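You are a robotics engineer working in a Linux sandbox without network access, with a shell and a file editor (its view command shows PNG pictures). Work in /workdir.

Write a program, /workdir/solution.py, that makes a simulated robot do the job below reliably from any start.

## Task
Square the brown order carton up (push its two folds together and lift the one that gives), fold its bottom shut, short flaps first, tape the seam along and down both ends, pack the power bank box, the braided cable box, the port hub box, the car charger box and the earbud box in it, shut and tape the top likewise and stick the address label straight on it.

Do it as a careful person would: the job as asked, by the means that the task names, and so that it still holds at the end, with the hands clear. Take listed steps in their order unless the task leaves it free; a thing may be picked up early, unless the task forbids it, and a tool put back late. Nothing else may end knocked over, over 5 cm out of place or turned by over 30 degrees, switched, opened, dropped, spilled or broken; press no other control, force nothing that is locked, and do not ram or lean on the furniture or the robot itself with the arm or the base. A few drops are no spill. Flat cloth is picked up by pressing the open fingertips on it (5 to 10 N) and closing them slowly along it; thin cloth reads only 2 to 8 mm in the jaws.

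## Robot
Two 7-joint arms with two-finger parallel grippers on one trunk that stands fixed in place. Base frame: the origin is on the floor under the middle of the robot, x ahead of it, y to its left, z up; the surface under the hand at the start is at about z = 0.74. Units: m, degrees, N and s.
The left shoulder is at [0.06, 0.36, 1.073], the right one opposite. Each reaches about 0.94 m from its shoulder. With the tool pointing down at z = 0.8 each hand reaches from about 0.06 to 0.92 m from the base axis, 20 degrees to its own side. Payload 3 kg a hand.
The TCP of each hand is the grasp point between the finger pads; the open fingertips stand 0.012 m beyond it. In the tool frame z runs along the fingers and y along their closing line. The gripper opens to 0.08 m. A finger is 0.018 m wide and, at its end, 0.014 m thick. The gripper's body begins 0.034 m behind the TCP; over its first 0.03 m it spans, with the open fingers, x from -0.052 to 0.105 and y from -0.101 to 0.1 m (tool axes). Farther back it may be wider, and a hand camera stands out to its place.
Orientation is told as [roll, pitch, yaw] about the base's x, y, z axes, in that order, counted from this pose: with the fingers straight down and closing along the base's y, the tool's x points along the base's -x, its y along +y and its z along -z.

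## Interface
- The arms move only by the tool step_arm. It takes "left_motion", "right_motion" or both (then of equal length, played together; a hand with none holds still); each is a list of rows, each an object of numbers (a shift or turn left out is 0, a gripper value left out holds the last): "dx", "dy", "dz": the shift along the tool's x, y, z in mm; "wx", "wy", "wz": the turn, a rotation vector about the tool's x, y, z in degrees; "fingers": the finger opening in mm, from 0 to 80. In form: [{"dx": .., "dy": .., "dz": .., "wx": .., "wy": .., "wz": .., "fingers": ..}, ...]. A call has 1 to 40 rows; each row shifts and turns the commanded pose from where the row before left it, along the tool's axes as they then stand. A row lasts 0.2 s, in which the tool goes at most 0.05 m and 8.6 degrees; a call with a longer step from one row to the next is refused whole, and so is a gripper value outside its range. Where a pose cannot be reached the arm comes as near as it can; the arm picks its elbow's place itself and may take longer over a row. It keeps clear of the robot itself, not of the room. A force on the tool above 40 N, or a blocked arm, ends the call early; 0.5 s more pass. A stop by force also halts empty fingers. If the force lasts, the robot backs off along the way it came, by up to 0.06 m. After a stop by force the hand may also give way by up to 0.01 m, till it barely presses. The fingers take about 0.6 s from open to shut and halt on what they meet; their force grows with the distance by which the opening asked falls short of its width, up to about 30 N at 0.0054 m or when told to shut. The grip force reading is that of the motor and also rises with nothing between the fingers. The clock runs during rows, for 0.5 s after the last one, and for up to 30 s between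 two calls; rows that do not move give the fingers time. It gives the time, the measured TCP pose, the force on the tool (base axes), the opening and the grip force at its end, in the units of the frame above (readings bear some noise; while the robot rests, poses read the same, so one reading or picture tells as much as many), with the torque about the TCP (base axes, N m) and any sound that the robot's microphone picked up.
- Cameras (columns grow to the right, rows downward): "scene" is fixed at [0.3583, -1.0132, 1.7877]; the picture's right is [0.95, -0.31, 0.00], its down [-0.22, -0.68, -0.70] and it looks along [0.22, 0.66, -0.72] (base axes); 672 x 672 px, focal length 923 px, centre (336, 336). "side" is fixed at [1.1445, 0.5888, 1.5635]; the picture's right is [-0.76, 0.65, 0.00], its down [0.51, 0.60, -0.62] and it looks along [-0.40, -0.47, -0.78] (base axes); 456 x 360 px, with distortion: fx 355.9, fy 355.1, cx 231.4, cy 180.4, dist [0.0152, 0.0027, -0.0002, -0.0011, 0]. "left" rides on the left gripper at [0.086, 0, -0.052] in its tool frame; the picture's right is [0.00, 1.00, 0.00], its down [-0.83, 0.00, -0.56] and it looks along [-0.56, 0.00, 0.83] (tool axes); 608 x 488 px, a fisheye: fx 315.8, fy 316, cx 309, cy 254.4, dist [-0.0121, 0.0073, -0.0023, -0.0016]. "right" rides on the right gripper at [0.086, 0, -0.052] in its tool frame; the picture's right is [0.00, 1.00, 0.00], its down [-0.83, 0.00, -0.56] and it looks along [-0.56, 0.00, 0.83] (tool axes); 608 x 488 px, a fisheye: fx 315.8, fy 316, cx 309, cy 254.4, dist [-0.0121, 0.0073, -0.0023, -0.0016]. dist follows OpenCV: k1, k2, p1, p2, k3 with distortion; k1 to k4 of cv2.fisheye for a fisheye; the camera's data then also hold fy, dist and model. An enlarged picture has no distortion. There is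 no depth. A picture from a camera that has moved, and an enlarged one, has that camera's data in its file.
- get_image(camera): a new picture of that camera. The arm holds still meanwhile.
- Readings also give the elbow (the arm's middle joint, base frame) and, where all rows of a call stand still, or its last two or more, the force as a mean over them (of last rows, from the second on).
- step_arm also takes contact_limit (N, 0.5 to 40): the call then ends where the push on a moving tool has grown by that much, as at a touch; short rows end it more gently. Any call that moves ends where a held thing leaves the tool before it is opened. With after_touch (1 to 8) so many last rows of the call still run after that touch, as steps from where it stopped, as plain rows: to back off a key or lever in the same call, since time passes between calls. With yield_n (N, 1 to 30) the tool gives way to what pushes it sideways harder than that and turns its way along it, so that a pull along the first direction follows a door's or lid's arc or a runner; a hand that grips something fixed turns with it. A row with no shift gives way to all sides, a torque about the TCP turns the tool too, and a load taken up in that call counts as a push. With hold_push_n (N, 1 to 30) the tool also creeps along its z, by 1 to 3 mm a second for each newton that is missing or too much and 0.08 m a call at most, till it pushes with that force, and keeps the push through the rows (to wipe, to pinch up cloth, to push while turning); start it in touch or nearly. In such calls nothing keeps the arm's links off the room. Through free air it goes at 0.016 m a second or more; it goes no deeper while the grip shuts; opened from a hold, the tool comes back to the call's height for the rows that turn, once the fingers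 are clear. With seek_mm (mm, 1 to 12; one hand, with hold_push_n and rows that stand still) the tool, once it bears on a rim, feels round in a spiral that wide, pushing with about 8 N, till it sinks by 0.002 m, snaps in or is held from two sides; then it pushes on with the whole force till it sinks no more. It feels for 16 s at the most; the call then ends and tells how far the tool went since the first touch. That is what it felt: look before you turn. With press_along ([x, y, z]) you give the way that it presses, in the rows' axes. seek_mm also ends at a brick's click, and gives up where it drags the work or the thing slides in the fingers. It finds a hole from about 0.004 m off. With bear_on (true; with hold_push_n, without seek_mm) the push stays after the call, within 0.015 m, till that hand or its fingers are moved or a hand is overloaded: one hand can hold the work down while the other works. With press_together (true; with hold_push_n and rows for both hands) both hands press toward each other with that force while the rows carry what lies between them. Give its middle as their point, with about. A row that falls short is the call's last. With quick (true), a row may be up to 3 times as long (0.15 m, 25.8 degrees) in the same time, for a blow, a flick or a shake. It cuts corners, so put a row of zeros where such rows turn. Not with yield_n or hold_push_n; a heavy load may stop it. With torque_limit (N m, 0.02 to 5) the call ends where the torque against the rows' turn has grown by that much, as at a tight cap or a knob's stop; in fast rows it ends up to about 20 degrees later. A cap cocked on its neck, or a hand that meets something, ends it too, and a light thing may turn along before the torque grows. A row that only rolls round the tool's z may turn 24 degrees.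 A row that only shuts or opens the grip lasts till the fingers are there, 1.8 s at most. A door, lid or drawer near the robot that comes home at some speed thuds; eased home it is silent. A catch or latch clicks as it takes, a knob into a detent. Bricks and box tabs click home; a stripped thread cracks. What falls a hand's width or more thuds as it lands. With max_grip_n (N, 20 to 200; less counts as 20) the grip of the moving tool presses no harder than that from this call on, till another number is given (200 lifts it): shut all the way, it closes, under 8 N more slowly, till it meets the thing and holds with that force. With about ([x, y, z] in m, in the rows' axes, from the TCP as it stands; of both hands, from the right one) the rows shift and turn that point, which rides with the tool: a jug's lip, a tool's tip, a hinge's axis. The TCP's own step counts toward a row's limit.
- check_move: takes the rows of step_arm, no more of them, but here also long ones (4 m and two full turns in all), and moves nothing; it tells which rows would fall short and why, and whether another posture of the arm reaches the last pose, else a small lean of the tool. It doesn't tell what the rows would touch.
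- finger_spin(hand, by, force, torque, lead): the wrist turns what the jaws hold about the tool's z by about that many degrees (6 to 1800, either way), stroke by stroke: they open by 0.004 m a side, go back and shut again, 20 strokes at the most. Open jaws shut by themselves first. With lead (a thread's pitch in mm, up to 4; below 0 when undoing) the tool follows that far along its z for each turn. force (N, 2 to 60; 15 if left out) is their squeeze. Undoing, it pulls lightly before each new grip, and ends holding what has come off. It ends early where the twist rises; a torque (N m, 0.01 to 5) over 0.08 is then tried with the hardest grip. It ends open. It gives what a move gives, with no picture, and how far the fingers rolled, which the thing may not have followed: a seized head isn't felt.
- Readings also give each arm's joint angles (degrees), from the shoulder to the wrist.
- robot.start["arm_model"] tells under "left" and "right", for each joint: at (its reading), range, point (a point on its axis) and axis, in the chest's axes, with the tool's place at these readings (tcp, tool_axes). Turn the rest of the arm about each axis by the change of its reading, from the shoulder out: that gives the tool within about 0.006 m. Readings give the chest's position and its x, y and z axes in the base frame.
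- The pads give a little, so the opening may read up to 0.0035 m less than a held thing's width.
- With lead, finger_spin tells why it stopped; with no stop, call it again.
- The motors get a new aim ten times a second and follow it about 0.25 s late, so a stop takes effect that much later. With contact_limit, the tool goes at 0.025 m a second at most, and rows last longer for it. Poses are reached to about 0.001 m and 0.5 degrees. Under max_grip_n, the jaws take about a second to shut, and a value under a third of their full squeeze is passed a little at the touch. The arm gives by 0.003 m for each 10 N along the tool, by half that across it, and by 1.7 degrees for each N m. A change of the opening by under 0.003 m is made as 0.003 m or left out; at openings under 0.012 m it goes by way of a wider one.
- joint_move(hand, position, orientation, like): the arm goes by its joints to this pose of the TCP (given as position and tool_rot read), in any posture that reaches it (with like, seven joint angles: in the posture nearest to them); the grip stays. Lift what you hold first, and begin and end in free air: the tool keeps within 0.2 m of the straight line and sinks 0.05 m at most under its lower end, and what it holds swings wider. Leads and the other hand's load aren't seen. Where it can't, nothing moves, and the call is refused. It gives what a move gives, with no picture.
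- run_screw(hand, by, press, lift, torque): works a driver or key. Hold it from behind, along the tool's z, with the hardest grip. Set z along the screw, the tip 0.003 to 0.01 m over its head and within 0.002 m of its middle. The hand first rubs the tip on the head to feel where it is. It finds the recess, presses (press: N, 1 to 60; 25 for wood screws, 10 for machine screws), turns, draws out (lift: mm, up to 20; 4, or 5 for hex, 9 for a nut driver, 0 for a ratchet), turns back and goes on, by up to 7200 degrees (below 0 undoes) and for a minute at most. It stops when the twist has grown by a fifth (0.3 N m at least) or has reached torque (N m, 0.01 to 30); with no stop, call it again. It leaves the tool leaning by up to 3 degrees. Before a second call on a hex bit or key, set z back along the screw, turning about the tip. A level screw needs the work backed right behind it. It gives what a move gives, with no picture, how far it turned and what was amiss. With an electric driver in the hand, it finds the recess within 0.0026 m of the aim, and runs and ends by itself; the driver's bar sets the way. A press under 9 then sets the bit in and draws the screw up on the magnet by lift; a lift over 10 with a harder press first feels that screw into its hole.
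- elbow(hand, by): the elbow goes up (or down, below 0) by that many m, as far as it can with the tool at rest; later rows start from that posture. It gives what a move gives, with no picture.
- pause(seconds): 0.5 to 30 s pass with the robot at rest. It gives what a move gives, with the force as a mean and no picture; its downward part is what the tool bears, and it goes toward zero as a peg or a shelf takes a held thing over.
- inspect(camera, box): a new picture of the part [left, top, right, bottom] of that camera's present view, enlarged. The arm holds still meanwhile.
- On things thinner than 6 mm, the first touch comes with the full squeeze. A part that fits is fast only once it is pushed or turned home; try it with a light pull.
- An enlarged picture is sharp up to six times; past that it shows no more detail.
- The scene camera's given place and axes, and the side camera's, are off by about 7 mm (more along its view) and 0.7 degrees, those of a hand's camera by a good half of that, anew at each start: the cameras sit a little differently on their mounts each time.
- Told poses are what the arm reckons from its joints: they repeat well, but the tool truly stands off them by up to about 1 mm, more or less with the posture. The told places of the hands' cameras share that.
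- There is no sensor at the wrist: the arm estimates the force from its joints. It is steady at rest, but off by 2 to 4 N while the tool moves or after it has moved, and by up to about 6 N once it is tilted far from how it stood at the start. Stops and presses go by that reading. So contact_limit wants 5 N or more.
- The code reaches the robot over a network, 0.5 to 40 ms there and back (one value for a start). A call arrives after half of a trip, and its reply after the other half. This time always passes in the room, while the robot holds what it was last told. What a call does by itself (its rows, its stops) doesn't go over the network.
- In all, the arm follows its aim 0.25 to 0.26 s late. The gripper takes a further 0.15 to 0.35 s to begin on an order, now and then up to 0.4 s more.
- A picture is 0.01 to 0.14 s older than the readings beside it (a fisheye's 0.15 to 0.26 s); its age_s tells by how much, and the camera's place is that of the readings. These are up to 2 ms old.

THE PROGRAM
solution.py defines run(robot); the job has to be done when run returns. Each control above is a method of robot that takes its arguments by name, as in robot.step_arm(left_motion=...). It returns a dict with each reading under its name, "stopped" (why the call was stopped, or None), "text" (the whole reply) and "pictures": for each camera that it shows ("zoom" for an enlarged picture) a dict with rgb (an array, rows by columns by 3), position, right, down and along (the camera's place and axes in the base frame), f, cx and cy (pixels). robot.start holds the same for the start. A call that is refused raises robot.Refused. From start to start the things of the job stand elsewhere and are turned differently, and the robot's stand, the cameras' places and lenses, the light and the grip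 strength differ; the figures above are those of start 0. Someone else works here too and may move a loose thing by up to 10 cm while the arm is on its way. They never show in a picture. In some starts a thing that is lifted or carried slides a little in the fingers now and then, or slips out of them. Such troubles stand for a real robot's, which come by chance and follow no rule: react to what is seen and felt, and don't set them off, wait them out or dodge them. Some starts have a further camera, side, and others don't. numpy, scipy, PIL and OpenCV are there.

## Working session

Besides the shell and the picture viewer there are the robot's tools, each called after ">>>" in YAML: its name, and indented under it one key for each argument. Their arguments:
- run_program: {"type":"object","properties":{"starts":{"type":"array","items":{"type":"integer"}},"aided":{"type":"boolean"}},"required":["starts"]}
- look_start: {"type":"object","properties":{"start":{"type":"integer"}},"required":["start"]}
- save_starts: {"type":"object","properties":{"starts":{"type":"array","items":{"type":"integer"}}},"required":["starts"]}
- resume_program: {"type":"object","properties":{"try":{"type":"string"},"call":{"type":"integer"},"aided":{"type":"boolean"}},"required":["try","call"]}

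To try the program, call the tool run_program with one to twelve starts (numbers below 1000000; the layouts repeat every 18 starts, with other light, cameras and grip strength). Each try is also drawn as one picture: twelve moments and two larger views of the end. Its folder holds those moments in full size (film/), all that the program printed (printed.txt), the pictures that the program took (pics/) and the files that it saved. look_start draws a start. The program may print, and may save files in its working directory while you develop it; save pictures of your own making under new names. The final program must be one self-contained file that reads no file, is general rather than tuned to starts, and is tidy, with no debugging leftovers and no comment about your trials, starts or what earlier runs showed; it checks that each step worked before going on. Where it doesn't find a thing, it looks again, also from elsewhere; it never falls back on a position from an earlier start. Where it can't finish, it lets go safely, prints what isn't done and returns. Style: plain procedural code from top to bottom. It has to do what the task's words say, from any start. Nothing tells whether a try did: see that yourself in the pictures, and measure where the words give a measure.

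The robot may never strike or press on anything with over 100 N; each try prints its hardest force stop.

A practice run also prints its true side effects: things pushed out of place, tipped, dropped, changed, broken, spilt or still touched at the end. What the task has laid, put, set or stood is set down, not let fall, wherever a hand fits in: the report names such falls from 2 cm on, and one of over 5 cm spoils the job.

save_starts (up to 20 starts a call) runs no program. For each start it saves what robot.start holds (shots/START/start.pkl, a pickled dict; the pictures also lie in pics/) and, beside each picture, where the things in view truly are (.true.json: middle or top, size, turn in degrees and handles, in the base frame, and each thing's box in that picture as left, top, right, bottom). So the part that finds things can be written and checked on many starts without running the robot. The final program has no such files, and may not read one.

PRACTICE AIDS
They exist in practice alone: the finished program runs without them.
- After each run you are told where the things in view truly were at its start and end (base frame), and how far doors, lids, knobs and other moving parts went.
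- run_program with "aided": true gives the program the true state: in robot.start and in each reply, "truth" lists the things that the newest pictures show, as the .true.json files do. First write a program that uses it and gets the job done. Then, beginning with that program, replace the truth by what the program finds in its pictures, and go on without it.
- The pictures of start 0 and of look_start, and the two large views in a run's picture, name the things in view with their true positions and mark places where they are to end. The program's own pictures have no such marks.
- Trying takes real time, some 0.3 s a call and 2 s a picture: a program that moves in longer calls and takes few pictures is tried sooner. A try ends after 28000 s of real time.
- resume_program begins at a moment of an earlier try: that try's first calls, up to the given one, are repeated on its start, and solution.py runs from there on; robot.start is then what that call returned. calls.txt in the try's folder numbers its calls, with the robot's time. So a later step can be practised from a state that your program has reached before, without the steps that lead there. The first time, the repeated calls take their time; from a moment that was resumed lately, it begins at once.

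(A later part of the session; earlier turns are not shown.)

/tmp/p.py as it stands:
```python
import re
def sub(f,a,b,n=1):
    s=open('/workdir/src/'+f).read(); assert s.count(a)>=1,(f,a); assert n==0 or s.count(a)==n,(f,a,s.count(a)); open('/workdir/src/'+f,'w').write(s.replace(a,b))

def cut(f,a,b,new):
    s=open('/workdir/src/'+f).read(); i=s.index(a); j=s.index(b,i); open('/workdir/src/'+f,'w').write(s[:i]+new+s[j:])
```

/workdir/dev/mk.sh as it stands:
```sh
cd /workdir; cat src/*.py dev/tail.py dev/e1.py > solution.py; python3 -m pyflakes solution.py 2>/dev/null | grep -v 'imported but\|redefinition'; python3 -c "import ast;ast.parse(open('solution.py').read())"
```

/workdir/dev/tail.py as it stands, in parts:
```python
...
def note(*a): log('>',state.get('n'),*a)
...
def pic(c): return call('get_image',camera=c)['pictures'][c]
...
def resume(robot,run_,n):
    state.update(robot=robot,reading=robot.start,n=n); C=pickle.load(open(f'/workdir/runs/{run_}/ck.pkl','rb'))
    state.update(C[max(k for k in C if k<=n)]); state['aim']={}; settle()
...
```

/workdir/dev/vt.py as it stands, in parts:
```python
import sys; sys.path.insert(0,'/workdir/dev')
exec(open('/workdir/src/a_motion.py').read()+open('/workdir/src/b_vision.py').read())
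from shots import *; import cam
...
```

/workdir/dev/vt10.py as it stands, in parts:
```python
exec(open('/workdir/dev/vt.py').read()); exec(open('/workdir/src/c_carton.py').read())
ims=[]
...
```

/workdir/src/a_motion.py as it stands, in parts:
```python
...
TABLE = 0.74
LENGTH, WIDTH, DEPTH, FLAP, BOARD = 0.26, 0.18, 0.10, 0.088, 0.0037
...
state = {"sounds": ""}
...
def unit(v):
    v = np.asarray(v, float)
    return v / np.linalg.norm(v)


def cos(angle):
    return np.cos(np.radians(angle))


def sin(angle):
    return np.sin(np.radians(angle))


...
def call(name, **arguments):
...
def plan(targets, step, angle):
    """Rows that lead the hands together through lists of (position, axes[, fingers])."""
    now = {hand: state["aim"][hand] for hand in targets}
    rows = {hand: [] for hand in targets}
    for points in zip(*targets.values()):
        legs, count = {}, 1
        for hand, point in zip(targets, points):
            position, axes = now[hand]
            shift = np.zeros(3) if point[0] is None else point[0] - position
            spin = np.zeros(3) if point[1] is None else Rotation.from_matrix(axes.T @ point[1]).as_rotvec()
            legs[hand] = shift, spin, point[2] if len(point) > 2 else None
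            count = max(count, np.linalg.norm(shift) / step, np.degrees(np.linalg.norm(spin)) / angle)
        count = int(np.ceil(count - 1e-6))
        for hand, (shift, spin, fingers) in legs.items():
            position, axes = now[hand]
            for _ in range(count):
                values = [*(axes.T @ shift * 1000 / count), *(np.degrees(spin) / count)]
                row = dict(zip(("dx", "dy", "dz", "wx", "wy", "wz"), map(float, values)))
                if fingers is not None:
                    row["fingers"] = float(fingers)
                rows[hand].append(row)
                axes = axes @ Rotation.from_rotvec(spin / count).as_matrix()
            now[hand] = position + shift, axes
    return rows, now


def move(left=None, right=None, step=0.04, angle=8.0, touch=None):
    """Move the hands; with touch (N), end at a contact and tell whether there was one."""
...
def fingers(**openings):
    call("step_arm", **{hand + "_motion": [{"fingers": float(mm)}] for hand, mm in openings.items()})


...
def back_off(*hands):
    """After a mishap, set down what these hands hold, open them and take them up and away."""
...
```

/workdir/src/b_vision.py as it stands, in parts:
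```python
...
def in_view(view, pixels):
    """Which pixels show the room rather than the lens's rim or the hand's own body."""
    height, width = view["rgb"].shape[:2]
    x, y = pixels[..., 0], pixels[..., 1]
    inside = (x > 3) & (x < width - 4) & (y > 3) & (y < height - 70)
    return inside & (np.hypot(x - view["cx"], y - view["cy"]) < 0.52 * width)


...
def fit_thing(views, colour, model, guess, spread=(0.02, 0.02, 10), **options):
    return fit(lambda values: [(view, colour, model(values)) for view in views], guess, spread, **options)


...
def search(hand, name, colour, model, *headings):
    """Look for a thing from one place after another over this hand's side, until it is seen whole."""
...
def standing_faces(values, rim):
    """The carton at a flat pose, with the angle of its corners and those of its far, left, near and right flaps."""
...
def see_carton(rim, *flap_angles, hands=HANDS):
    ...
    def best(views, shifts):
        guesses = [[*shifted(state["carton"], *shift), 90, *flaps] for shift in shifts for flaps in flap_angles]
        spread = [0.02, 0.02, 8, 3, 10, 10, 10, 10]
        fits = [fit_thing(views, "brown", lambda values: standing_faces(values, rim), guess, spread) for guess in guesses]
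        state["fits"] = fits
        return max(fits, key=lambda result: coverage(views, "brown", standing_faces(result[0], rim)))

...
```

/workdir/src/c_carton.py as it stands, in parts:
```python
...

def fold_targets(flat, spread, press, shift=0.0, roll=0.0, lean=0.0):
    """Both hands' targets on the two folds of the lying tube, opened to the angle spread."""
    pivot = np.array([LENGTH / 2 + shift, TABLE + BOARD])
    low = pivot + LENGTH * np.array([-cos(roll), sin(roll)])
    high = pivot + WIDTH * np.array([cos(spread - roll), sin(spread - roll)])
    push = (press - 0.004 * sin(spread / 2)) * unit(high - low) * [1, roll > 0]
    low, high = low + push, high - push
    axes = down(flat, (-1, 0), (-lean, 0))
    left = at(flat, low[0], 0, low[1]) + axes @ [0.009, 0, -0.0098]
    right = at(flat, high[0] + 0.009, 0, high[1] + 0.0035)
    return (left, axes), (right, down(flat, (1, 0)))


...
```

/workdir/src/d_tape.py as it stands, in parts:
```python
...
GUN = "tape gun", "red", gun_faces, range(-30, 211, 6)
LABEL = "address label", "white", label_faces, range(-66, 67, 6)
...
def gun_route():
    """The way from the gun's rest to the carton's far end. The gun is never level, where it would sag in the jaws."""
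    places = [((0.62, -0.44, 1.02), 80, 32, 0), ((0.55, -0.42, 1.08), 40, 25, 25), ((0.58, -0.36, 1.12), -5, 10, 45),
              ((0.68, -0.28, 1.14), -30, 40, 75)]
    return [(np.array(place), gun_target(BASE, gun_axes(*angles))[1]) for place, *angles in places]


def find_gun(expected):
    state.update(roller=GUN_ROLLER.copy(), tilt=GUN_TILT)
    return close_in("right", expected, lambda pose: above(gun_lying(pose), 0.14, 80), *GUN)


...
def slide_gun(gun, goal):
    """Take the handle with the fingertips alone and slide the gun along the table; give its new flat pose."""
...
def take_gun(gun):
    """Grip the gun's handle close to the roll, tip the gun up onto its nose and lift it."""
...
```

>>> resume_program:
  try: "092_start3"
  call: 120
  aided: false

```text
start 3: the program ran to its end; ended at 394 s after 85 calls; force stops 0; side effects: order carton back bottom is still touched; order carton front bottom is still touched; picture: runs/100_start3/film.png
truly, at the start (base frame, m): brown order carton middle [0.696, 0.085, 0.742], turned -87.0 degrees; power bank box middle [0.819, 0.278, 0.758], turned -3.0 degrees; brown order carton inside top [0.651, 0.083, 0.833], turned -87.0 degrees; braided cable box middle [0.884, 0.401, 0.753], turned 11.0 degrees; port hub box middle [0.779, -0.251, 0.754], turned -1.0 degrees; car charger box middle [0.679, 0.394, 0.758], turned -25.0 degrees; earbud box middle [0.647, 0.268, 0.759], turned 9.0 degrees; address label middle [0.784, -0.434, 0.815], turned -105.0 degrees; brown order carton back bottom flap middle [0.609, -0.099, 0.752], turned to 0.0 degrees (shut 90.0, open 0.0); brown order carton left bottom flap middle [0.602, 0.121, 0.749], turned to 0.0 degrees (shut 90.0, open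 0.0); brown order carton back wall middle [0.705, -0.095, 0.752], turned to 178.0 degrees (shut 90.0, open 0.0); brown order carton left wall middle [0.694, 0.125, 0.749], turned to 2.0 degrees (shut 90.0, open 0.0); brown order carton front bottom flap middle [0.6, 0.08, 0.742], turned to 0.0 degrees (shut 90.0, open 0.0); red tape gun middle [0.635, -0.422, 0.769], turned 90.0 degrees; brown order carton left top flap middle [0.786, 0.13, 0.749], turned to 0.0 degrees (shut 90.0, open 0.0); brown order carton back top flap middle [0.801, -0.09, 0.752], turned to 0.0 degrees (shut 90.0, open 0.0)
truly, at the end (base frame, m): brown order carton middle [0.624, -0.12, 0.881], turned -31.0 degrees; power bank box middle [0.819, 0.278, 0.758], turned -3.0 degrees; brown order carton inside top [0.671, -0.041, 0.926], turned -31.0 degrees; braided cable box middle [0.884, 0.401, 0.753], turned 11.0 degrees; port hub box middle [0.785, -0.271, 0.754], turned 13.0 degrees; car charger box middle [0.679, 0.394, 0.758], turned -25.0 degrees; earbud box middle [0.647, 0.269, 0.759], turned 9.0 degrees; address label middle [0.784, -0.434, 0.815], turned -105.0 degrees; brown order carton left bottom flap middle [0.598, 0.001, 0.929], turned to 89.4 degrees (shut 90.0, open 0.0); brown order carton left wall middle [0.559, 0.025, 0.881], turned to 88.6 degrees (shut 90.0, open 0.0); brown order carton front bottom flap middle [0.647, -0.081, 0.941], turned to 79.4 degrees (shut 90.0, open 0.0); brown order carton back bottom flap middle [0.698, -0.003, 0.94], turned to 80.4 degrees (shut 90.0, open 0.0); brown order carton back wall middle [0.721, 0.036, 0.881], turned to 91.4 degrees (shut 90.0, open 0.0); red tape gun middle [0.594, -0.467, 0.769], turned 89.0 degrees; brown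 order carton left top flap middle [0.559, 0.025, 0.789], turned to 0.0 degrees (shut 90.0, open 0.0); brown order carton right bottom flap middle [0.747, -0.085, 0.929], turned to 89.4 degrees (shut 90.0, open 0.0)
truly, parts that move: brown order carton back bottom flap turns from 90 (shut) to 0 (open) degrees: 0 at the start, 0 to 90.3 on the way, 80.4 at the end; brown order carton left bottom flap turns from 90 (shut) to 0 (open) degrees: 0 at the start, 0 to 90 on the way, 89.4 at the end; brown order carton back wall turns from 90 (shut) to 0 (open) degrees: 178 at the start, 91.4 to 178 on the way, 91.4 at the end; brown order carton left wall turns from 90 (shut) to 0 (open) degrees: 2 at the start, 2 to 88.6 on the way, 88.6 at the end; brown order carton front bottom flap turns from 90 (shut) to 0 (open) degrees: 0 at the start, 0 to 90.3 on the way, 79.4 at the end; brown order carton left top flap turns from 90 (shut) to 0 (open) degrees: 0 at the start, 0 to 0 on the way, 0 at the end; brown order carton back top flap turns from 90 (shut) to 0 (open) degrees: 0 at the start, 0 to 0 on the way, 0 at the end; brown order carton right bottom flap turns from 90 (shut) to 0 (open) degrees: 90 at the start, 89.4 to 90 on the way, 89.4 at the end
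```

```bash
cd /workdir && grep -E 'fetch_gun|put_gun_down|main|FAILED|slid|take_gun' runs/100_start3/log.txt | cut -c1-210; cat dev/t_route.py | head -30
```

```text
#133 slide_gun:931 t257 L(-1,1,14)w79.1 R(1,-2,-1)w45.1 [ 0.65  -0.516  0.828] q[-4, 31, -10, 113, 10, 35, -111] 
#134 slide_gun:933 t260 L(-0,0,13)w79.1 R(0,0,1)w45.1 [ 0.648 -0.516  0.786] q[-5, 36, -9, 113, 10, 31, -111] 
#136 slide_gun:935 t263 L(0,-0,12)w79.1 R(1,1,-0)w21.9 [ 0.617 -0.562  0.787] q[-8, 34, -11, 116, 12, 29, -117] 
#137 slide_gun:936 t264 L(0,-0,13)w79.1 R(1,-0,-1)w44.9 [ 0.617 -0.562  0.787] q[-8, 34, -11, 116, 12, 29, -117] 
#138 slide_gun:937 t266 L(0,-0,13)w79.1 R(0,-1,-1)w44.9 [ 0.616 -0.563  0.887] q[-6, 22, -13, 118, 7, 40, -114] 
#142 take_gun:959 t270 L(-0,0,15)w79.1 R(-1,-1,-2)w41.9 [ 0.614 -0.506  0.814] q[7, 29, -20, 123, -11, 26, -88] 
#143 take_gun:961 t272 L(-0,0,15)w79.1 R(1,-1,-1)w41.9 [ 0.615 -0.507  0.775] q[6, 35, -18, 121, -11, 22, -87] 
#147 take_gun:965 t277 L(-0,-0,15)w79.4 R(2,-0,-5)w21.9 [ 0.616 -0.458  0.874] q[43, 33, -45, 122, -36, 43, -56] 
#148 take_gun:966 t279 L(0,-0,15)w79.4 R(2,0,-5)w21.9 [ 0.617 -0.458  0.974] q[47, 19, -48, 121, -40, 54, -61] 
#149 fetch_gun:1008 t286 L(0,0,15)w79.4 R(0,-1,-4)w21.9 [ 0.682 -0.28   1.139] q[25, 22, -43, 108, 97, 103, 7] 
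> 151 slid -0.0027 -0.8336
#152 put_gun_down:985 t294 L(1,0,14)w79.4 R(0,-1,-7)w21.9 [ 0.616 -0.46   0.971] q[50, 21, -51, 122, -40, 53, -60] 
#153 put_gun_down:986 t299 L(0,0,15)w79.4 R(1,-1,-4)w21.9 [ 0.616 -0.504  0.785] q[10, 34, -22, 122, -14, 23, -83] 
#154 put_gun_down:988 t300 L(1,-1,8)w79.8 R(1,0,-3)w21.9 [ 0.615 -0.505  0.776] q[7, 35, -19, 121, -12, 23, -86]  !['row 3 (right hand): changed by as much as was asked']
#155 put_gun_down:989 t301 L(1,-1,8)w79.8 R(-0,-1,-1)w41.9 [ 0.615 -0.506  0.776] q[8, 35, -20, 122, -13, 22, -85] 
#156 put_gun_down:990 t303 L(2,-1,7)w79.8 R(1,0,1)w41.9 [ 0.614 -0.504  0.916] q[10, 16, -22, 124, -16, 38, -86] 
#160 take_gun:959 t306 L(-1,-0,9)w79.8 R(1,-0,-1)w41.9 [ 0.612 -0.505  0.816] q[8, 29, -21, 124, -12, 26, -87] 
#161 take_gun:961 t309 L(0,-1,8)w79.8 R(0,-1,-1)w41.9 [ 0.613 -0.505  0.775] q[6, 35, -18, 122, -10, 23, -87] 
#165 take_gun:965 t314 L(0,-2,8)w79.8 R(2,-0,-7)w21.9 [ 0.614 -0.458  0.874] q[44, 33, -45, 122, -36, 43, -56] 
#166 take_gun:966 t315 L(0,-1,8)w79.8 R(2,-1,-6)w21.9 [ 0.615 -0.457  0.973] q[50, 20, -51, 122, -40, 54, -61] 
#167 main:1676 t316 L(-0,-0,8)w79.8 R(0,0,-5)w21.9 [ 0.661 -0.45   0.999] q[44, 29, -47, 106, -28, 64, -65] 
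#168 main:1676 t319 L(1,-1,8)w79.8 R(2,-2,-4)w21.9 [ 0.66  -0.441  1.029] q[11, 57, -36, 43, 12, 130, -56] 
#169 main:1676 t322 L(0,-1,8)w79.8 R(-0,-2,-4)w21.9 [ 0.661 -0.38   1.07 ] q[11, 34, -37, 80, 53, 112, -22] 
#170 main:1676 t325 L(0,-1,8)w79.8 R(-0,0,-5)w21.9 [ 0.681 -0.281  1.139] q[13, 19, -29, 108, 93, 99, 6] 
> 172 slid -0.0022 -0.0949
#173 main:1679 t329 L(-1,-1,8)w79.8 R(-1,1,-4)w21.9 [ 0.889 -0.186  1.118] q[13, 44, -15, 76, 132, 71, 66] 
#174 put_gun_down:985 t337 L(-0,-1,8)w79.8 R(1,0,-6)w21.9 [ 0.66  -0.447  1.005] q[41, 34, -46, 96, -17, 76, -68] 
#175 put_gun_down:985 t339 L(-1,-1,8)w79.8 R(1,-1,-5)w21.9 [ 0.614 -0.458  0.971] q[51, 21, -52, 122, -39, 53, -62] 
#176 put_gun_down:986 t343 L(-0,-0,8)w79.8 R(1,-1,-5)w21.9 [ 0.612 -0.503  0.785] q[12, 34, -23, 123, -11, 23, -85] 
#177 put_gun_down:988 t345 R(1,-2,-2)w21.9 [ 0.613 -0.505  0.775] q[8, 35, -20, 122, -9, 22, -88]  !['row 3 (right hand): changed by as much as was asked']
#178 put_gun_down:989 t346 R(0,-2,1)w41.9 [ 0.613 -0.505  0.775] q[8, 35, -20, 122, -9, 22, -88] 
#179 put_gun_down:990 t347 R(-0,-1,-2)w41.9 [ 0.612 -0.504  0.915] q[11, 16, -23, 124, -14, 38, -88] 
#183 take_gun:959 t351 L(-2,1,7)w80.0 R(-1,-0,-1)w41.9 [ 0.609 -0.505  0.815] q[10, 29, -22, 124, -10, 26, -88] 
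#184 take_gun:961 t353 L(-1,-1,6)w80.0 R(1,-0,0)w41.9 [ 0.611 -0.506  0.775] q[8, 35, -20, 122, -9, 22, -88] 
#188 take_gun:965 t359 L(-1,-0,6)w80.0 R(0,0,-6)w21.9 [ 0.611 -0.457  0.874] q[47, 34, -48, 123, -34, 42, -57] 
#189 take_gun:966 t361 L(-1,-0,6)w80.0 R(1,0,-6)w21.9 [ 0.612 -0.456  0.974] q[53, 21, -54, 122, -38, 53, -62] 
#190 main:1676 t362 L(-1,-1,6)w80.0 R(2,0,-6)w21.9 [ 0.64  -0.451  0.999] q[49, 26, -51, 111, -29, 63, -64] 
#191 main:1676 t364 L(-1,-0,7)w80.0 R(1,0,-4)w21.9 [ 0.62 -0.43  1.03] q[23, 45, -42, 68, 10, 119, -58] 
#192 main:1676 t366 L(-1,-0,6)w79.8 R(-0,-0,-4)w21.9 [ 0.63  -0.37   1.069] q[20, 30, -45, 89, 53, 111, -25] 
#193 main:1676 t369 R(1,0,-4)w21.9 [ 0.68  -0.281  1.139] q[21, 20, -38, 109, 95, 101, 6] 
> 195 slid -0.002 -0.5113
#196 main:1679 t373 L(-1,-0,7)w79.8 R(-0,-1,-5)w21.9 [ 0.888 -0.187  1.117] q[18, 45, -21, 77, 136, 73, 67] 
#197 put_gun_down:985 t382 L(-1,0,6)w79.8 R(0,0,-5)w21.9 [ 0.637 -0.446  1.005] q[47, 31, -51, 103, -18, 74, -67] 
#198 put_gun_down:985 t383 L(-1,-0,7)w79.8 R(2,-0,-5)w21.9 [ 0.612 -0.458  0.972] q[55, 22, -56, 123, -38, 52, -62] 
#199 put_gun_down:986 t387 L(-2,0,7)w79.8 R(2,0,-5)w21.9 [ 0.611 -0.505  0.785] q[14, 34, -25, 123, -11, 22, -85] 
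#200 put_gun_down:988 t389 R(1,1,-4)w21.9 [ 0.61  -0.506  0.776] q[9, 35, -21, 123, -8, 21, -89]  !['row 3 (right hand): changed by as much as was asked']
#201 put_gun_down:989 t390 R(0,0,-2)w41.9 [ 0.61  -0.506  0.775] q[10, 35, -22, 122, -8, 22, -88] 
#202 put_gun_down:990 t391 R(0,-1,-2)w41.9 [ 0.61  -0.504  0.915] q[13, 16, -25, 124, -14, 38, -88] 
exec(open('/workdir/dev/vt.py').read()); exec(open('/workdir/src/d_tape.py').read()); import kin
state.update(roller=GUN_ROLLER.copy(),tilt=15.)
for g in ([.65,-.47,90],[.66,-.55,82],[.67,-.44,97]):
  for rim in (RIM_ON_FLAPS,RIM_ON_BOTTOM):
    T=[gun_lying(g),gun_lying(g,32),above(gun_lying(g,32),.1)]+gun_route()+[gun_at(WORK,WALL+.03,rim+.024,55)]
    q,e=kin.ik('right',*T[0],[0,20,0,120,0,30,-80],100,.3); print(g,q.round(),round(e,4))
    for A,B in zip(T,T[1:]):
        rv=Rotation.from_matrix(A[1].T@B[1]).as_rotvec(); fm=0; em=0; zm=9
        for k in np.linspace(0,1,15):
            R=A[1]@Rotation.from_rotvec(rv*k).as_matrix(); p=A[0]+(B[0]-A[0])*k
            q,e=kin.ik('right',p,R,q,15,.05); G=R@np.diag([-1,-1,1])@turn([0,1,0],15); fm=max(fm,abs(G[2,2])); em=max(em,e); zm=min(zm,(p+G@GUN_ROLLER)[2])
        if rim==RIM_ON_FLAPS or B is T[-1]: print('   ',q.round(),round(em,4),'factor',round(fm,2),'roller zmin',round(zm,3),(p+G@GUN_ROLLER).round(2))
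```

```bash
cd /workdir && cat > /tmp/e.py <<'EOF'
exec(open('/tmp/p.py').read())
sub('d_tape.py','''    places = [((0.62, -0.44, 1.02), 80, 32, 0), ((0.55, -0.42, 1.08), 40, 25, 25), ((0.58, -0.36, 1.12), -5, 10, 45),
              ((0.68, -0.28, 1.14), -30, 40, 75)]''','''    places = [((0.64, -0.46, 0.98), 80, 32, 0), ((0.635, -0.44, 1.0), 40, 25, 25), ((0.65, -0.39, 1.04), -5, 10, 45),
              ((0.68, -0.28, 1.14), -30, 40, 75)]''')
EOF
python3 /tmp/e.py; cat > dev/e1.py <<'EOF'
def main(robot):
    resume(robot,'092_start3',N)
    state['label']=search('right',*LABEL)
    gun=find_gun(search('right',*GUN))
    for k in (2,1.5,2.5,3,4):
        gun=slide_gun(gun,np.array([.612,-.51,90]))
        take_gun(gun)
        R=gun_route(); P=R[:int(k)]
        if k%1:
            A,B=R[int(k)-1],R[int(k)]; P=P+[((A[0]+B[0])/2,A[1]@Rotation.from_rotvec(Rotation.from_matrix(A[1].T@B[1]).as_rotvec()/2).as_matrix())]
        move(right=P,step=.025,angle=6)
        fingers(right=60); call('pause',seconds=1.5); pic('scene'); 
        t=state['Tn'].get('red tape gun'); note('DROP',k,t and (t['centre'],t['yaw'],t['tilt']))
        back_off('right'); gun=find_gun(search('right',*GUN))
N=120
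EOF
sh dev/mk.sh; cd dev; python3 t_route.py | head -12
```

```text
[0.65, -0.47, 90] [ -7.  36.  -2. 115. -29.  30. -73.] 0.0
    [ 18.  30. -13. 113. -50.  57. -48.] 0.0 factor 1.0 roller zmin 0.766 [ 0.69 -0.27  0.77]
    [ 19.  19. -14. 113. -48.  64. -56.] 0.0 factor 0.85 roller zmin 0.772 [ 0.69 -0.27  0.87]
    [ 17.  20. -16. 111. -44.  69. -55.] 0.0 factor 0.85 roller zmin 0.872 [ 0.7  -0.32  0.88]
    [  5.  44. -15.  65.  -1. 117. -48.] 0.0 factor 0.88 roller zmin 0.878 [ 0.77 -0.36  0.9 ]
    [ -6.  29. -13.  87.  42. 103. -21.] 0.0 factor 0.83 roller zmin 0.903 [ 0.82 -0.42  0.98]
    [ -8.  17.  -4. 109.  88.  93.   7.] 0.0 factor 0.7 roller zmin 0.977 [ 0.78 -0.34  1.  ]
    [ -8.  47.  18.  73. 114.  61.  62.] 0.0 factor 0.2 roller zmin 0.943 [ 0.82 -0.13  0.95]
[0.65, -0.47, 90] [ -7.  36.  -2. 115. -29.  30. -73.] 0.0
    [ -9.  55.  19.  72. 113.  64.  55.] 0.0 factor 0.2 roller zmin 0.868 [ 0.82 -0.13  0.87]
[0.66, -0.55, 82] [-12.  40.  -3. 108. -24.  33. -76.] 0.0
    [ 13.  34. -17. 106. -46.  57. -52.] 0.0 factor 1.0 roller zmin 0.766 [ 0.72 -0.36  0.77]
```

>>> resume_program:
  try: "092_start3"
  call: 120
  aided: true

```text
start 3: the program ran to its end; ended at 308 s after 50 calls; force stops 0; side effects: order gun on the floor; order carton back bottom is still touched; order carton front bottom is still touched; picture: runs/101_start3/film.png
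truly, at the start (base frame, m): brown order carton middle [0.696, 0.085, 0.742], turned -87.0 degrees; power bank box middle [0.819, 0.278, 0.758], turned -3.0 degrees; brown order carton inside top [0.651, 0.083, 0.833], turned -87.0 degrees; braided cable box middle [0.884, 0.401, 0.753], turned 11.0 degrees; port hub box middle [0.779, -0.251, 0.754], turned -1.0 degrees; car charger box middle [0.679, 0.394, 0.758], turned -25.0 degrees; earbud box middle [0.647, 0.268, 0.759], turned 9.0 degrees; address label middle [0.784, -0.434, 0.815], turned -105.0 degrees; brown order carton back bottom flap middle [0.609, -0.099, 0.752], turned to 0.0 degrees (shut 90.0, open 0.0); brown order carton left bottom flap middle [0.602, 0.121, 0.749], turned to 0.0 degrees (shut 90.0, open 0.0); brown order carton back wall middle [0.705, -0.095, 0.752], turned to 178.0 degrees (shut 90.0, open 0.0); brown order carton left wall middle [0.694, 0.125, 0.749], turned to 2.0 degrees (shut 90.0, open 0.0); brown order carton front bottom flap middle [0.6, 0.08, 0.742], turned to 0.0 degrees (shut 90.0, open 0.0); red tape gun middle [0.635, -0.422, 0.769], turned 90.0 degrees; brown order carton left top flap middle [0.786, 0.13, 0.749], turned to 0.0 degrees (shut 90.0, open 0.0); brown order carton back top flap middle [0.801, -0.09, 0.752], turned to 0.0 degrees (shut 90.0, open 0.0)
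truly, at the end (base frame, m): brown order carton middle [0.624, -0.119, 0.881], turned -31.0 degrees; power bank box middle [0.819, 0.278, 0.758], turned -3.0 degrees; brown order carton inside top [0.671, -0.04, 0.926], turned -31.0 degrees; braided cable box middle [0.884, 0.401, 0.753], turned 11.0 degrees; port hub box middle [0.785, -0.271, 0.754], turned 13.0 degrees; car charger box middle [0.679, 0.394, 0.758], turned -25.0 degrees; earbud box middle [0.647, 0.269, 0.759], turned 9.0 degrees; address label middle [0.784, -0.434, 0.815], turned -105.0 degrees; brown order carton left bottom flap middle [0.598, 0.002, 0.928], turned to 90.0 degrees (shut 90.0, open 0.0); brown order carton left wall middle [0.559, 0.026, 0.881], turned to 88.6 degrees (shut 90.0, open 0.0); brown order carton front bottom flap middle [0.647, -0.08, 0.932], turned to 90.3 degrees (shut 90.0, open 0.0); brown order carton back bottom flap middle [0.698, -0.002, 0.932], turned to 90.3 degrees (shut 90.0, open 0.0); brown order carton back wall middle [0.721, 0.037, 0.881], turned to 91.4 degrees (shut 90.0, open 0.0); brown order carton left top flap middle [0.559, 0.026, 0.789], turned to 0.0 degrees (shut 90.0, open 0.0); brown order carton right bottom flap middle [0.747, -0.084, 0.928], turned to 90.0 degrees (shut 90.0, open 0.0); brown order carton front top flap middle [0.625, -0.118, 0.785], turned to 1.6 degrees (shut 90.0, open 0.0)
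truly, parts that move: brown order carton back bottom flap turns from 90 (shut) to 0 (open) degrees: 0 at the start, 0 to 90.3 on the way, 90.3 at the end; brown order carton left bottom flap turns from 90 (shut) to 0 (open) degrees: 0 at the start, 0 to 90 on the way, 90 at the end; brown order carton back wall turns from 90 (shut) to 0 (open) degrees: 178 at the start, 91.4 to 178 on the way, 91.4 at the end; brown order carton left wall turns from 90 (shut) to 0 (open) degrees: 2 at the start, 2 to 88.6 on the way, 88.6 at the end; brown order carton front bottom flap turns from 90 (shut) to 0 (open) degrees: 0 at the start, 0 to 90.3 on the way, 90.3 at the end; brown order carton left top flap turns from 90 (shut) to 0 (open) degrees: 0 at the start, 0 to 0 on the way, 0 at the end; brown order carton back top flap turns from 90 (shut) to 0 (open) degrees: 0 at the start, 0 to 0 on the way, 0 at the end; brown order carton right bottom flap turns from 90 (shut) to 0 (open) degrees: 90 at the start, 89.8 to 90 on the way, 90 at the end
```

```bash
cd /workdir && grep -E 'main|FAILED|DROP' runs/101_start3/log.txt | cut -c1-200; ls runs/101_start3/pics | tail -20; grep -h -i 'slip\|left the tool' runs/0[89]*/log.txt | cut -c1-60 | head -30
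```

```text
#149 main:1675 t284 L(-1,1,14)w79.4 R(0,1,-6)w21.9 [ 0.636 -0.44   1.   ] q[18, 49, -37, 63, 10, 118, -56] bB=90 fB=90 lB=90 lW=89 rB=90
#150 main:1676 t285 L(-0,-1,14)w79.4 R(2,0,-2)w59.8 [ 0.635 -0.441  1.001] q[18, 49, -38, 64, 10, 118, -56] bB=90 fB=90 fT=2 lB=90 lW=89 rB=90
#151 main:1676 t287 L(-0,-1,14)w79.4 bB=90 fB=90 fT=2 lB=90 lW=89 rB=90 !['heard: thud, thud']
> 152 DROP 2 None
> 169 FAILED the tape gun was not found
155_right.json
155_right.png
158_right.json
158_right.png
168_right.json
168_right.png
174_right.json
174_right.png
180_scene.json
180_scene.png
188_right.json
188_right.png
191_right.json
191_right.png
195_right.json
195_right.png
198_right.json
198_right.png
199_scene.json
199_scene.png
#31 main:1390 t48 R(2,-1,1)w0.0 [ 0.641 -0.45   0.828] q[4, 
> 31 FAILED a move fell short (stopped in row 1 (right hand)
#392 take_box:1195 t673 L(1,1,-2)w0.0 [0.639 0.396 0.856] q[
> 392 FAILED a move fell short (stopped in row 5 (left hand)
#139 take_gun:913 t270 L(-1,1,8)w79.8 R(1,0,-2)w0.0 [ 0.639 
> 139 FAILED a move fell short (stopped in row 10 (right han
#349 take_box:1207 t667 R(1,1,-1)w0.0 [ 0.78  -0.245  0.963]
> 349 FAILED a move fell short (stopped in row 11 (right han
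#403 lay_box:1277 t724 L(-1,0,0)w0.0 [0.638 0.323 0.99 ] q[-
> 403 FAILED a move fell short (stopped in row 5 (left hand)
#255 take_box:1262 t490 L(1,-2,2)w0.0 [0.815 0.294 0.854] q[
> 255 FAILED a move fell short (stopped in row 5 (left hand)
#374 take_box:1326 t671 R(1,0,-1)w0.0 [ 0.882 -0.227  0.83 ]
> 374 FAILED a move fell short (stopped in row 4 (right hand
#363 take_box:1326 t673 R(0,0,0)w0.0 [ 0.822 -0.266  0.867] 
> 363 FAILED a move fell short (stopped in row 6 (right hand
```

```bash
cd /workdir && ls runs/101_start3/film; python3 - <<'EOF'
from PIL import Image
import glob
fs=sorted(glob.glob('runs/101_start3/film/*'))
print(len(fs))
a=Image.open('runs/101_start3/pics/180_scene.png'); a.save('v/a.png'); print(a.size)
EOF
```

```text
00_246s.png
01_260s.png
02_260s.png
03_274s.png
04_274s.png
05_287s.png
06_287s.png
07_303s.png
08_303s.png
09_308s.png
10_308s.png
11_308s.png
12
(672, 672)
```

View /workdir/v/a.png

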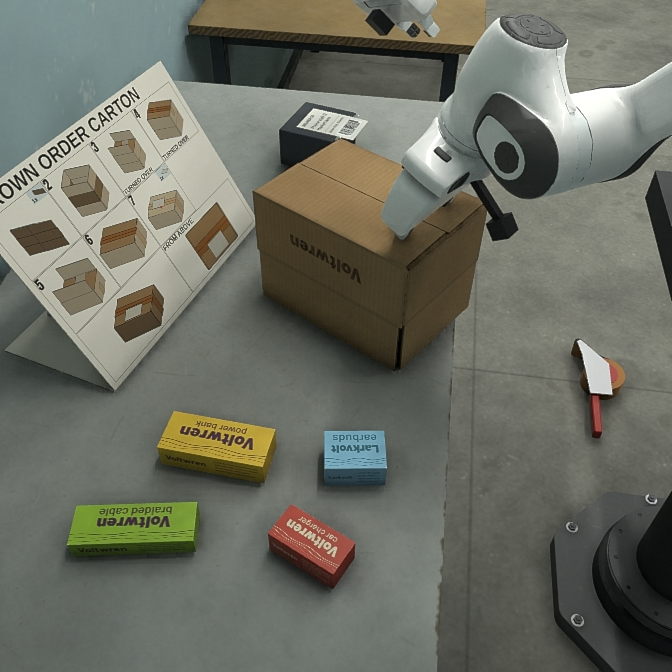

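```bash
cd /workdir && cat > /tmp/e.py <<'EOF'
exec(open('/tmp/p.py').read())
sub('d_tape.py','''    places = [((0.64, -0.46, 0.98), 80, 32, 0), ((0.635, -0.44, 1.0), 40, 25, 25), ((0.65, -0.39, 1.04), -5, 10, 45),
              ((0.68, -0.28, 1.14), -30, 40, 75)]''','''    places = [((0.62, -0.44, 1.02), 80, 32, 0), ((0.55, -0.42, 1.08), 40, 25, 25), ((0.58, -0.36, 1.12), -5, 10, 45),
              ((0.68, -0.28, 1.14), -30, 40, 75)]''')
EOF
python3 /tmp/e.py; printf 'def main(robot):\n    _run(robot); pic("scene")\n' > dev/e1.py
cat > dev/final.sh <<'EOF'
cd /workdir; cat src/*.py | grep -v 'state\["fits"\] =\|state\["dev"\](' > solution.py; python3 -m pyflakes solution.py; python3 -c "import ast;ast.parse(open('solution.py').read())"
EOF
sh dev/final.sh; wc solution.py; grep -n '"dev"\|"fits"\|open(\|truth\|print(' solution.py; awk 'length>120{print FILENAME": "FNR": "length}' solution.py; diff <(cat old/src_098/*.py) <(cat src/*.py); grep -n '#' solution.py | cut -c1-170
```

```text
 1556  9440 71512 solution.py
1016:    print("The tape gun is not back in its place.")
1183:def stand_open():
1552:            print("Not done: %s. The reason: %s." % (", ".join(name for name, _ in STEPS[count:]), trouble))
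1556:    print("The carton is packed, taped and labelled.")
solution.py: 542: 122
233c233
<     """After a mishap, open these hands and take them up and away."""
---
>     """After a mishap, set down what these hands hold, open them and take them up and away."""
235a236,239
>     for hand in hands:
>         if 0.002 < opening(hand) < 0.07 and state["reading"][hand + "_gripper_force"] > 15:
>             with suppress(Failed):
>                 move_one(hand, raised(hand, TABLE + 0.017 - tool(hand)[0][2]), step=0.005, touch=8)
645c649
<     move_both([beside_folds(flat, -0.012, 0.02), beside_folds(flat, 0.017, 0.02)], step=0.008)
---
>     move_both([beside_folds(flat, -0.012, 0.02), beside_folds(flat, 0.021, 0.02)], step=0.008)
714c718
<     for _ in range(4):
---
>     for _ in range(6):
716,717d719
<         if spread > 30:
<             break
718a721,723
>             if spread > 30:
>                 place = stand_tube(pose, spread)
>                 break
723,724c728,729
<         raise Failed("the carton did not open")
<     square_tube(stand_tube(pose, spread), 71)
---
>         raise Failed("the carton could not be opened and stood up")
>     square_tube(place, 71)
1128c1133
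<     return seam.mean() > 0.85
---
>     return seam.mean() > 0.85 and np.mean(ends, (1, 2)).min() > 0.7
9:# Lengths are in metres and angles in degrees. A flat pose is (x, y, heading). It spans a frame
10:# with u along the heading, w to the left of u and z up from the floor.
16:WORK = np.array([0.672, -0.045, -30.0])  # both arms reach all round a carton that stands like this
17:PACK = np.array([0.64, 0.025, 0.0])  # standing like this it leaves room to pick the boxes up
22:POSTURE = [0, 0, 0, 106, 15, 73, -74]  # of either arm at its place of rest
23:TIP = 0.012  # the fingertips stand this far beyond the TCP
32:# ---------------------------------------------------------------- geometry
83:# ---------------------------------------------------------------- the arms
250:# ---------------------------------------------------------------- seeing
252:# Hues as the logarithms of red and of blue over green, counted from the table's grey.
305:    if colour == "pale":  # white in the shade of the carton
422:    if colour == "white" and model is not label_faces:  # the label on its feeder looks much like the white box
558:# ---------------------------------------------------------------- opening the carton
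729:# ---------------------------------------------------------------- folding the flaps
731:# How the far, left, near and right flaps rest after each step, counted from upright toward shut.
865:# ---------------------------------------------------------------- taping
867:# The gun's axes point toward its nose, across it in its plane, and through it from the roll's open side.
868:GUN_ROLLER = np.array([0.179, 0.037, 0.0085])  # from the grip on the handle
869:GUN_TILT = 15.0  # the hand leans this far toward the nose
873:WALL = LENGTH / 2 + 0.004 + ROLLER_RADIUS  # the roller's place when it touches an end
1150:# ---------------------------------------------------------------- turning the carton over
1191:# ---------------------------------------------------------------- packing
1193:FLOOR = TABLE + 0.007  # the inside of the bottom
1194:ROOM = 0.02  # inside the carton the hand can go this far from the middle toward an end
1196:# Each box's name, colour and size, the hand on its side, its place along the carton, the level that it is
1197:# laid on, and how far from the middle it is then pushed. The first three lie side by side across the bottom.
1233:    across = np.clip(abs(wrap(box[2], 180)) / 35 - 1, 0, 1)  # such a box is gripped without a lean toward the robot
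1456:# ---------------------------------------------------------------- the label
1538:# ---------------------------------------------------------------- the job
python3.13: No module named pyflakes
```

```bash
cd /workdir && cat > /tmp/e.py <<'EOF'
exec(open('/tmp/p.py').read())
sub('b_vision.py','''        fits = [fit_thing(views, "brown", lambda values: standing_faces(values, rim), guess, spread) for guess in guesses]
''','''        fits = [fit_thing(views, "brown", lambda values: standing_faces(values, rim), guess, spread)
                for guess in guesses]
''')
sub('c_carton.py','''def fold_targets(flat, spread, press, shift=0.0, roll=0.0, lean=0.0):
    """Both hands' targets on the two folds of the lying tube, opened to the angle spread."""
    pivot = np.array([LENGTH / 2 + shift, TABLE + BOARD])
    low = pivot + LENGTH * np.array([-cos(roll), sin(roll)])
    high = pivot + WIDTH * np.array([cos(spread - roll), sin(spread - roll)])
    push = (press - 0.004 * sin(spread / 2)) * unit(high - low) * [1, roll > 0]
''','''def fold_targets(flat, spread, squeeze, shift=0.0, rock=0.0, lean=0.0):
    """Both hands' targets on the two folds of the lying tube, opened to the angle spread and rocked up by rock."""
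    pivot = np.array([LENGTH / 2 + shift, TABLE + BOARD])
    low = pivot + LENGTH * np.array([-cos(rock), sin(rock)])
    high = pivot + WIDTH * np.array([cos(spread - rock), sin(spread - rock)])
    push = (squeeze - 0.004 * sin(spread / 2)) * unit(high - low) * [1, rock > 0]
''')
sub('a_motion.py','''            legs[hand] = shift, spin, point[2] if len(point) > 2 else None''','''            legs[hand] = shift, spin, point[2] if len(point) > 2 else None''')
sub('a_motion.py','''        for hand, (shift, spin, fingers) in legs.items():''','''        for hand, (shift, spin, jaws) in legs.items():''')
sub('a_motion.py','''                if fingers is not None:
                    row["fingers"] = float(fingers)''','''                if jaws is not None:
                    row["fingers"] = float(jaws)''')
EOF
python3 /tmp/e.py
cat > dev/lint.py <<'EOF'
import ast, symtable, builtins, re
src=open('/workdir/solution.py').read(); top=symtable.symtable(src,'s','exec')
G={s.get_name() for s in top.get_symbols() if s.is_assigned() or s.is_imported() or s.is_namespace()}
used=set()
def walk(t):
    for s in t.get_symbols():
        n=s.get_name()
        if s.is_referenced() and (s.is_global() or t is top):
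            used.add(n)
            if n not in G and not hasattr(builtins,n): print('undefined',t.get_name(),n)
        if t is not top and s.is_local() and not s.is_referenced() and n!='_' and not n.startswith('.'):
            if not any(n in [x.get_name() for x in c.get_symbols() if x.is_free()] for c in t.get_children()): print('unused local',t.get_name(),n)
        if t is not top and s.is_local() and n in G: print('shadows',t.get_name(),n)
    for c in t.get_children(): walk(c)
walk(top); print('unused globals',G-used)
EOF
sed -i 's/python3 -m pyflakes solution.py/python3 dev\/lint.py/' dev/final.sh; sh dev/final.sh; awk 'length>120{print FILENAME": "FNR": "length}' solution.py; cat dev/proof.py
```

```text
unused local move first
shadows in_view inside
unused local outline parts
unused local lambda values
unused local in_sight faces
unused local prism pose
unused local scene carton
unused local scene mounts
unused local lying_faces half
unused local lying_faces ends
unused local best spread
unused local find_lying spread
unused local find_lying shift
unused local tune_cameras middle
unused local tune_cameras x
unused local tune_cameras y
unused local tune_cameras camera
unused local targets angle
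unused local targets reach
unused local targets lean
unused local targets jaws
unused local crowded pose
unused local see_handle handle
unused local see_handle views
unused local roll carton
unused local is_taped covered
unused local is_taped end
unused local covered places
unused local covered w
unused local roomy_spot colour
unused local drag_box nearer
unused local find_box box
unused local see_packed w
unused globals {'run'}
# usage: proof.py out run...: per run, both taped ends of the bottom and of the top, and the label
import sys,glob,json,cv2,numpy as np
rows=[]
for run in sys.argv[2:]:
    P=[]
    for f in sorted(glob.glob(f'/workdir/runs/{run}/pics/*.png'),key=lambda f:int(f.split('/')[-1].split('_')[0])):
        h=f[:-4].split('_')[-1]
        if h in('left','right'): P.append((h,f,json.load(open(f[:-4]+'.json'))))
    ends=[i for i,(h,f,c) in enumerate(P) if h=='left' and c['position'][0]<.5 and abs(c['position'][1]-.13)<.06 and i+1<len(P) and P[i+1][2]['position'][0]>.8]
    bot=[i for i in ends if P[i][2]['position'][2]>1.06][-1:]; top=[i for i in ends if P[i][2]['position'][2]<=1.06][-1:]
    ims=[]
    for grp in(bot,top):
        for k in(0,1):
            ims.append(cv2.imread(P[grp[0]+k][1])[110:380,140:480] if grp else np.zeros((270,340,3),np.uint8))
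    ims.append(cv2.imread([p for p in P if p[0]=='right'][-1][1])[50:380,100:515])
    ims=[cv2.resize(np.uint8(255*(im/255.)**.7),(220,175),interpolation=cv2.INTER_AREA) for im in ims]
    row=np.hstack(ims); cv2.putText(row,run.split('_')[1],(2,12),0,.45,(0,255,255),1); rows.append(row)
cv2.imwrite(sys.argv[1],np.vstack(rows))
```

```bash
cd /workdir && cat > /tmp/e.py <<'EOF'
exec(open('/tmp/p.py').read())
sub('b_vision.py','''    inside = (x > 3) & (x < width - 4) & (y > 3) & (y < height - 70)
    return inside &''','''    framed = (x > 3) & (x < width - 4) & (y > 3) & (y < height - 70)
    return framed &''')
EOF
python3 /tmp/e.py; sh dev/final.sh | grep -v 'unused local'; cp -r src old/src_102; cp solution.py old/final_102.py
```

```text
unused globals {'run'}
```

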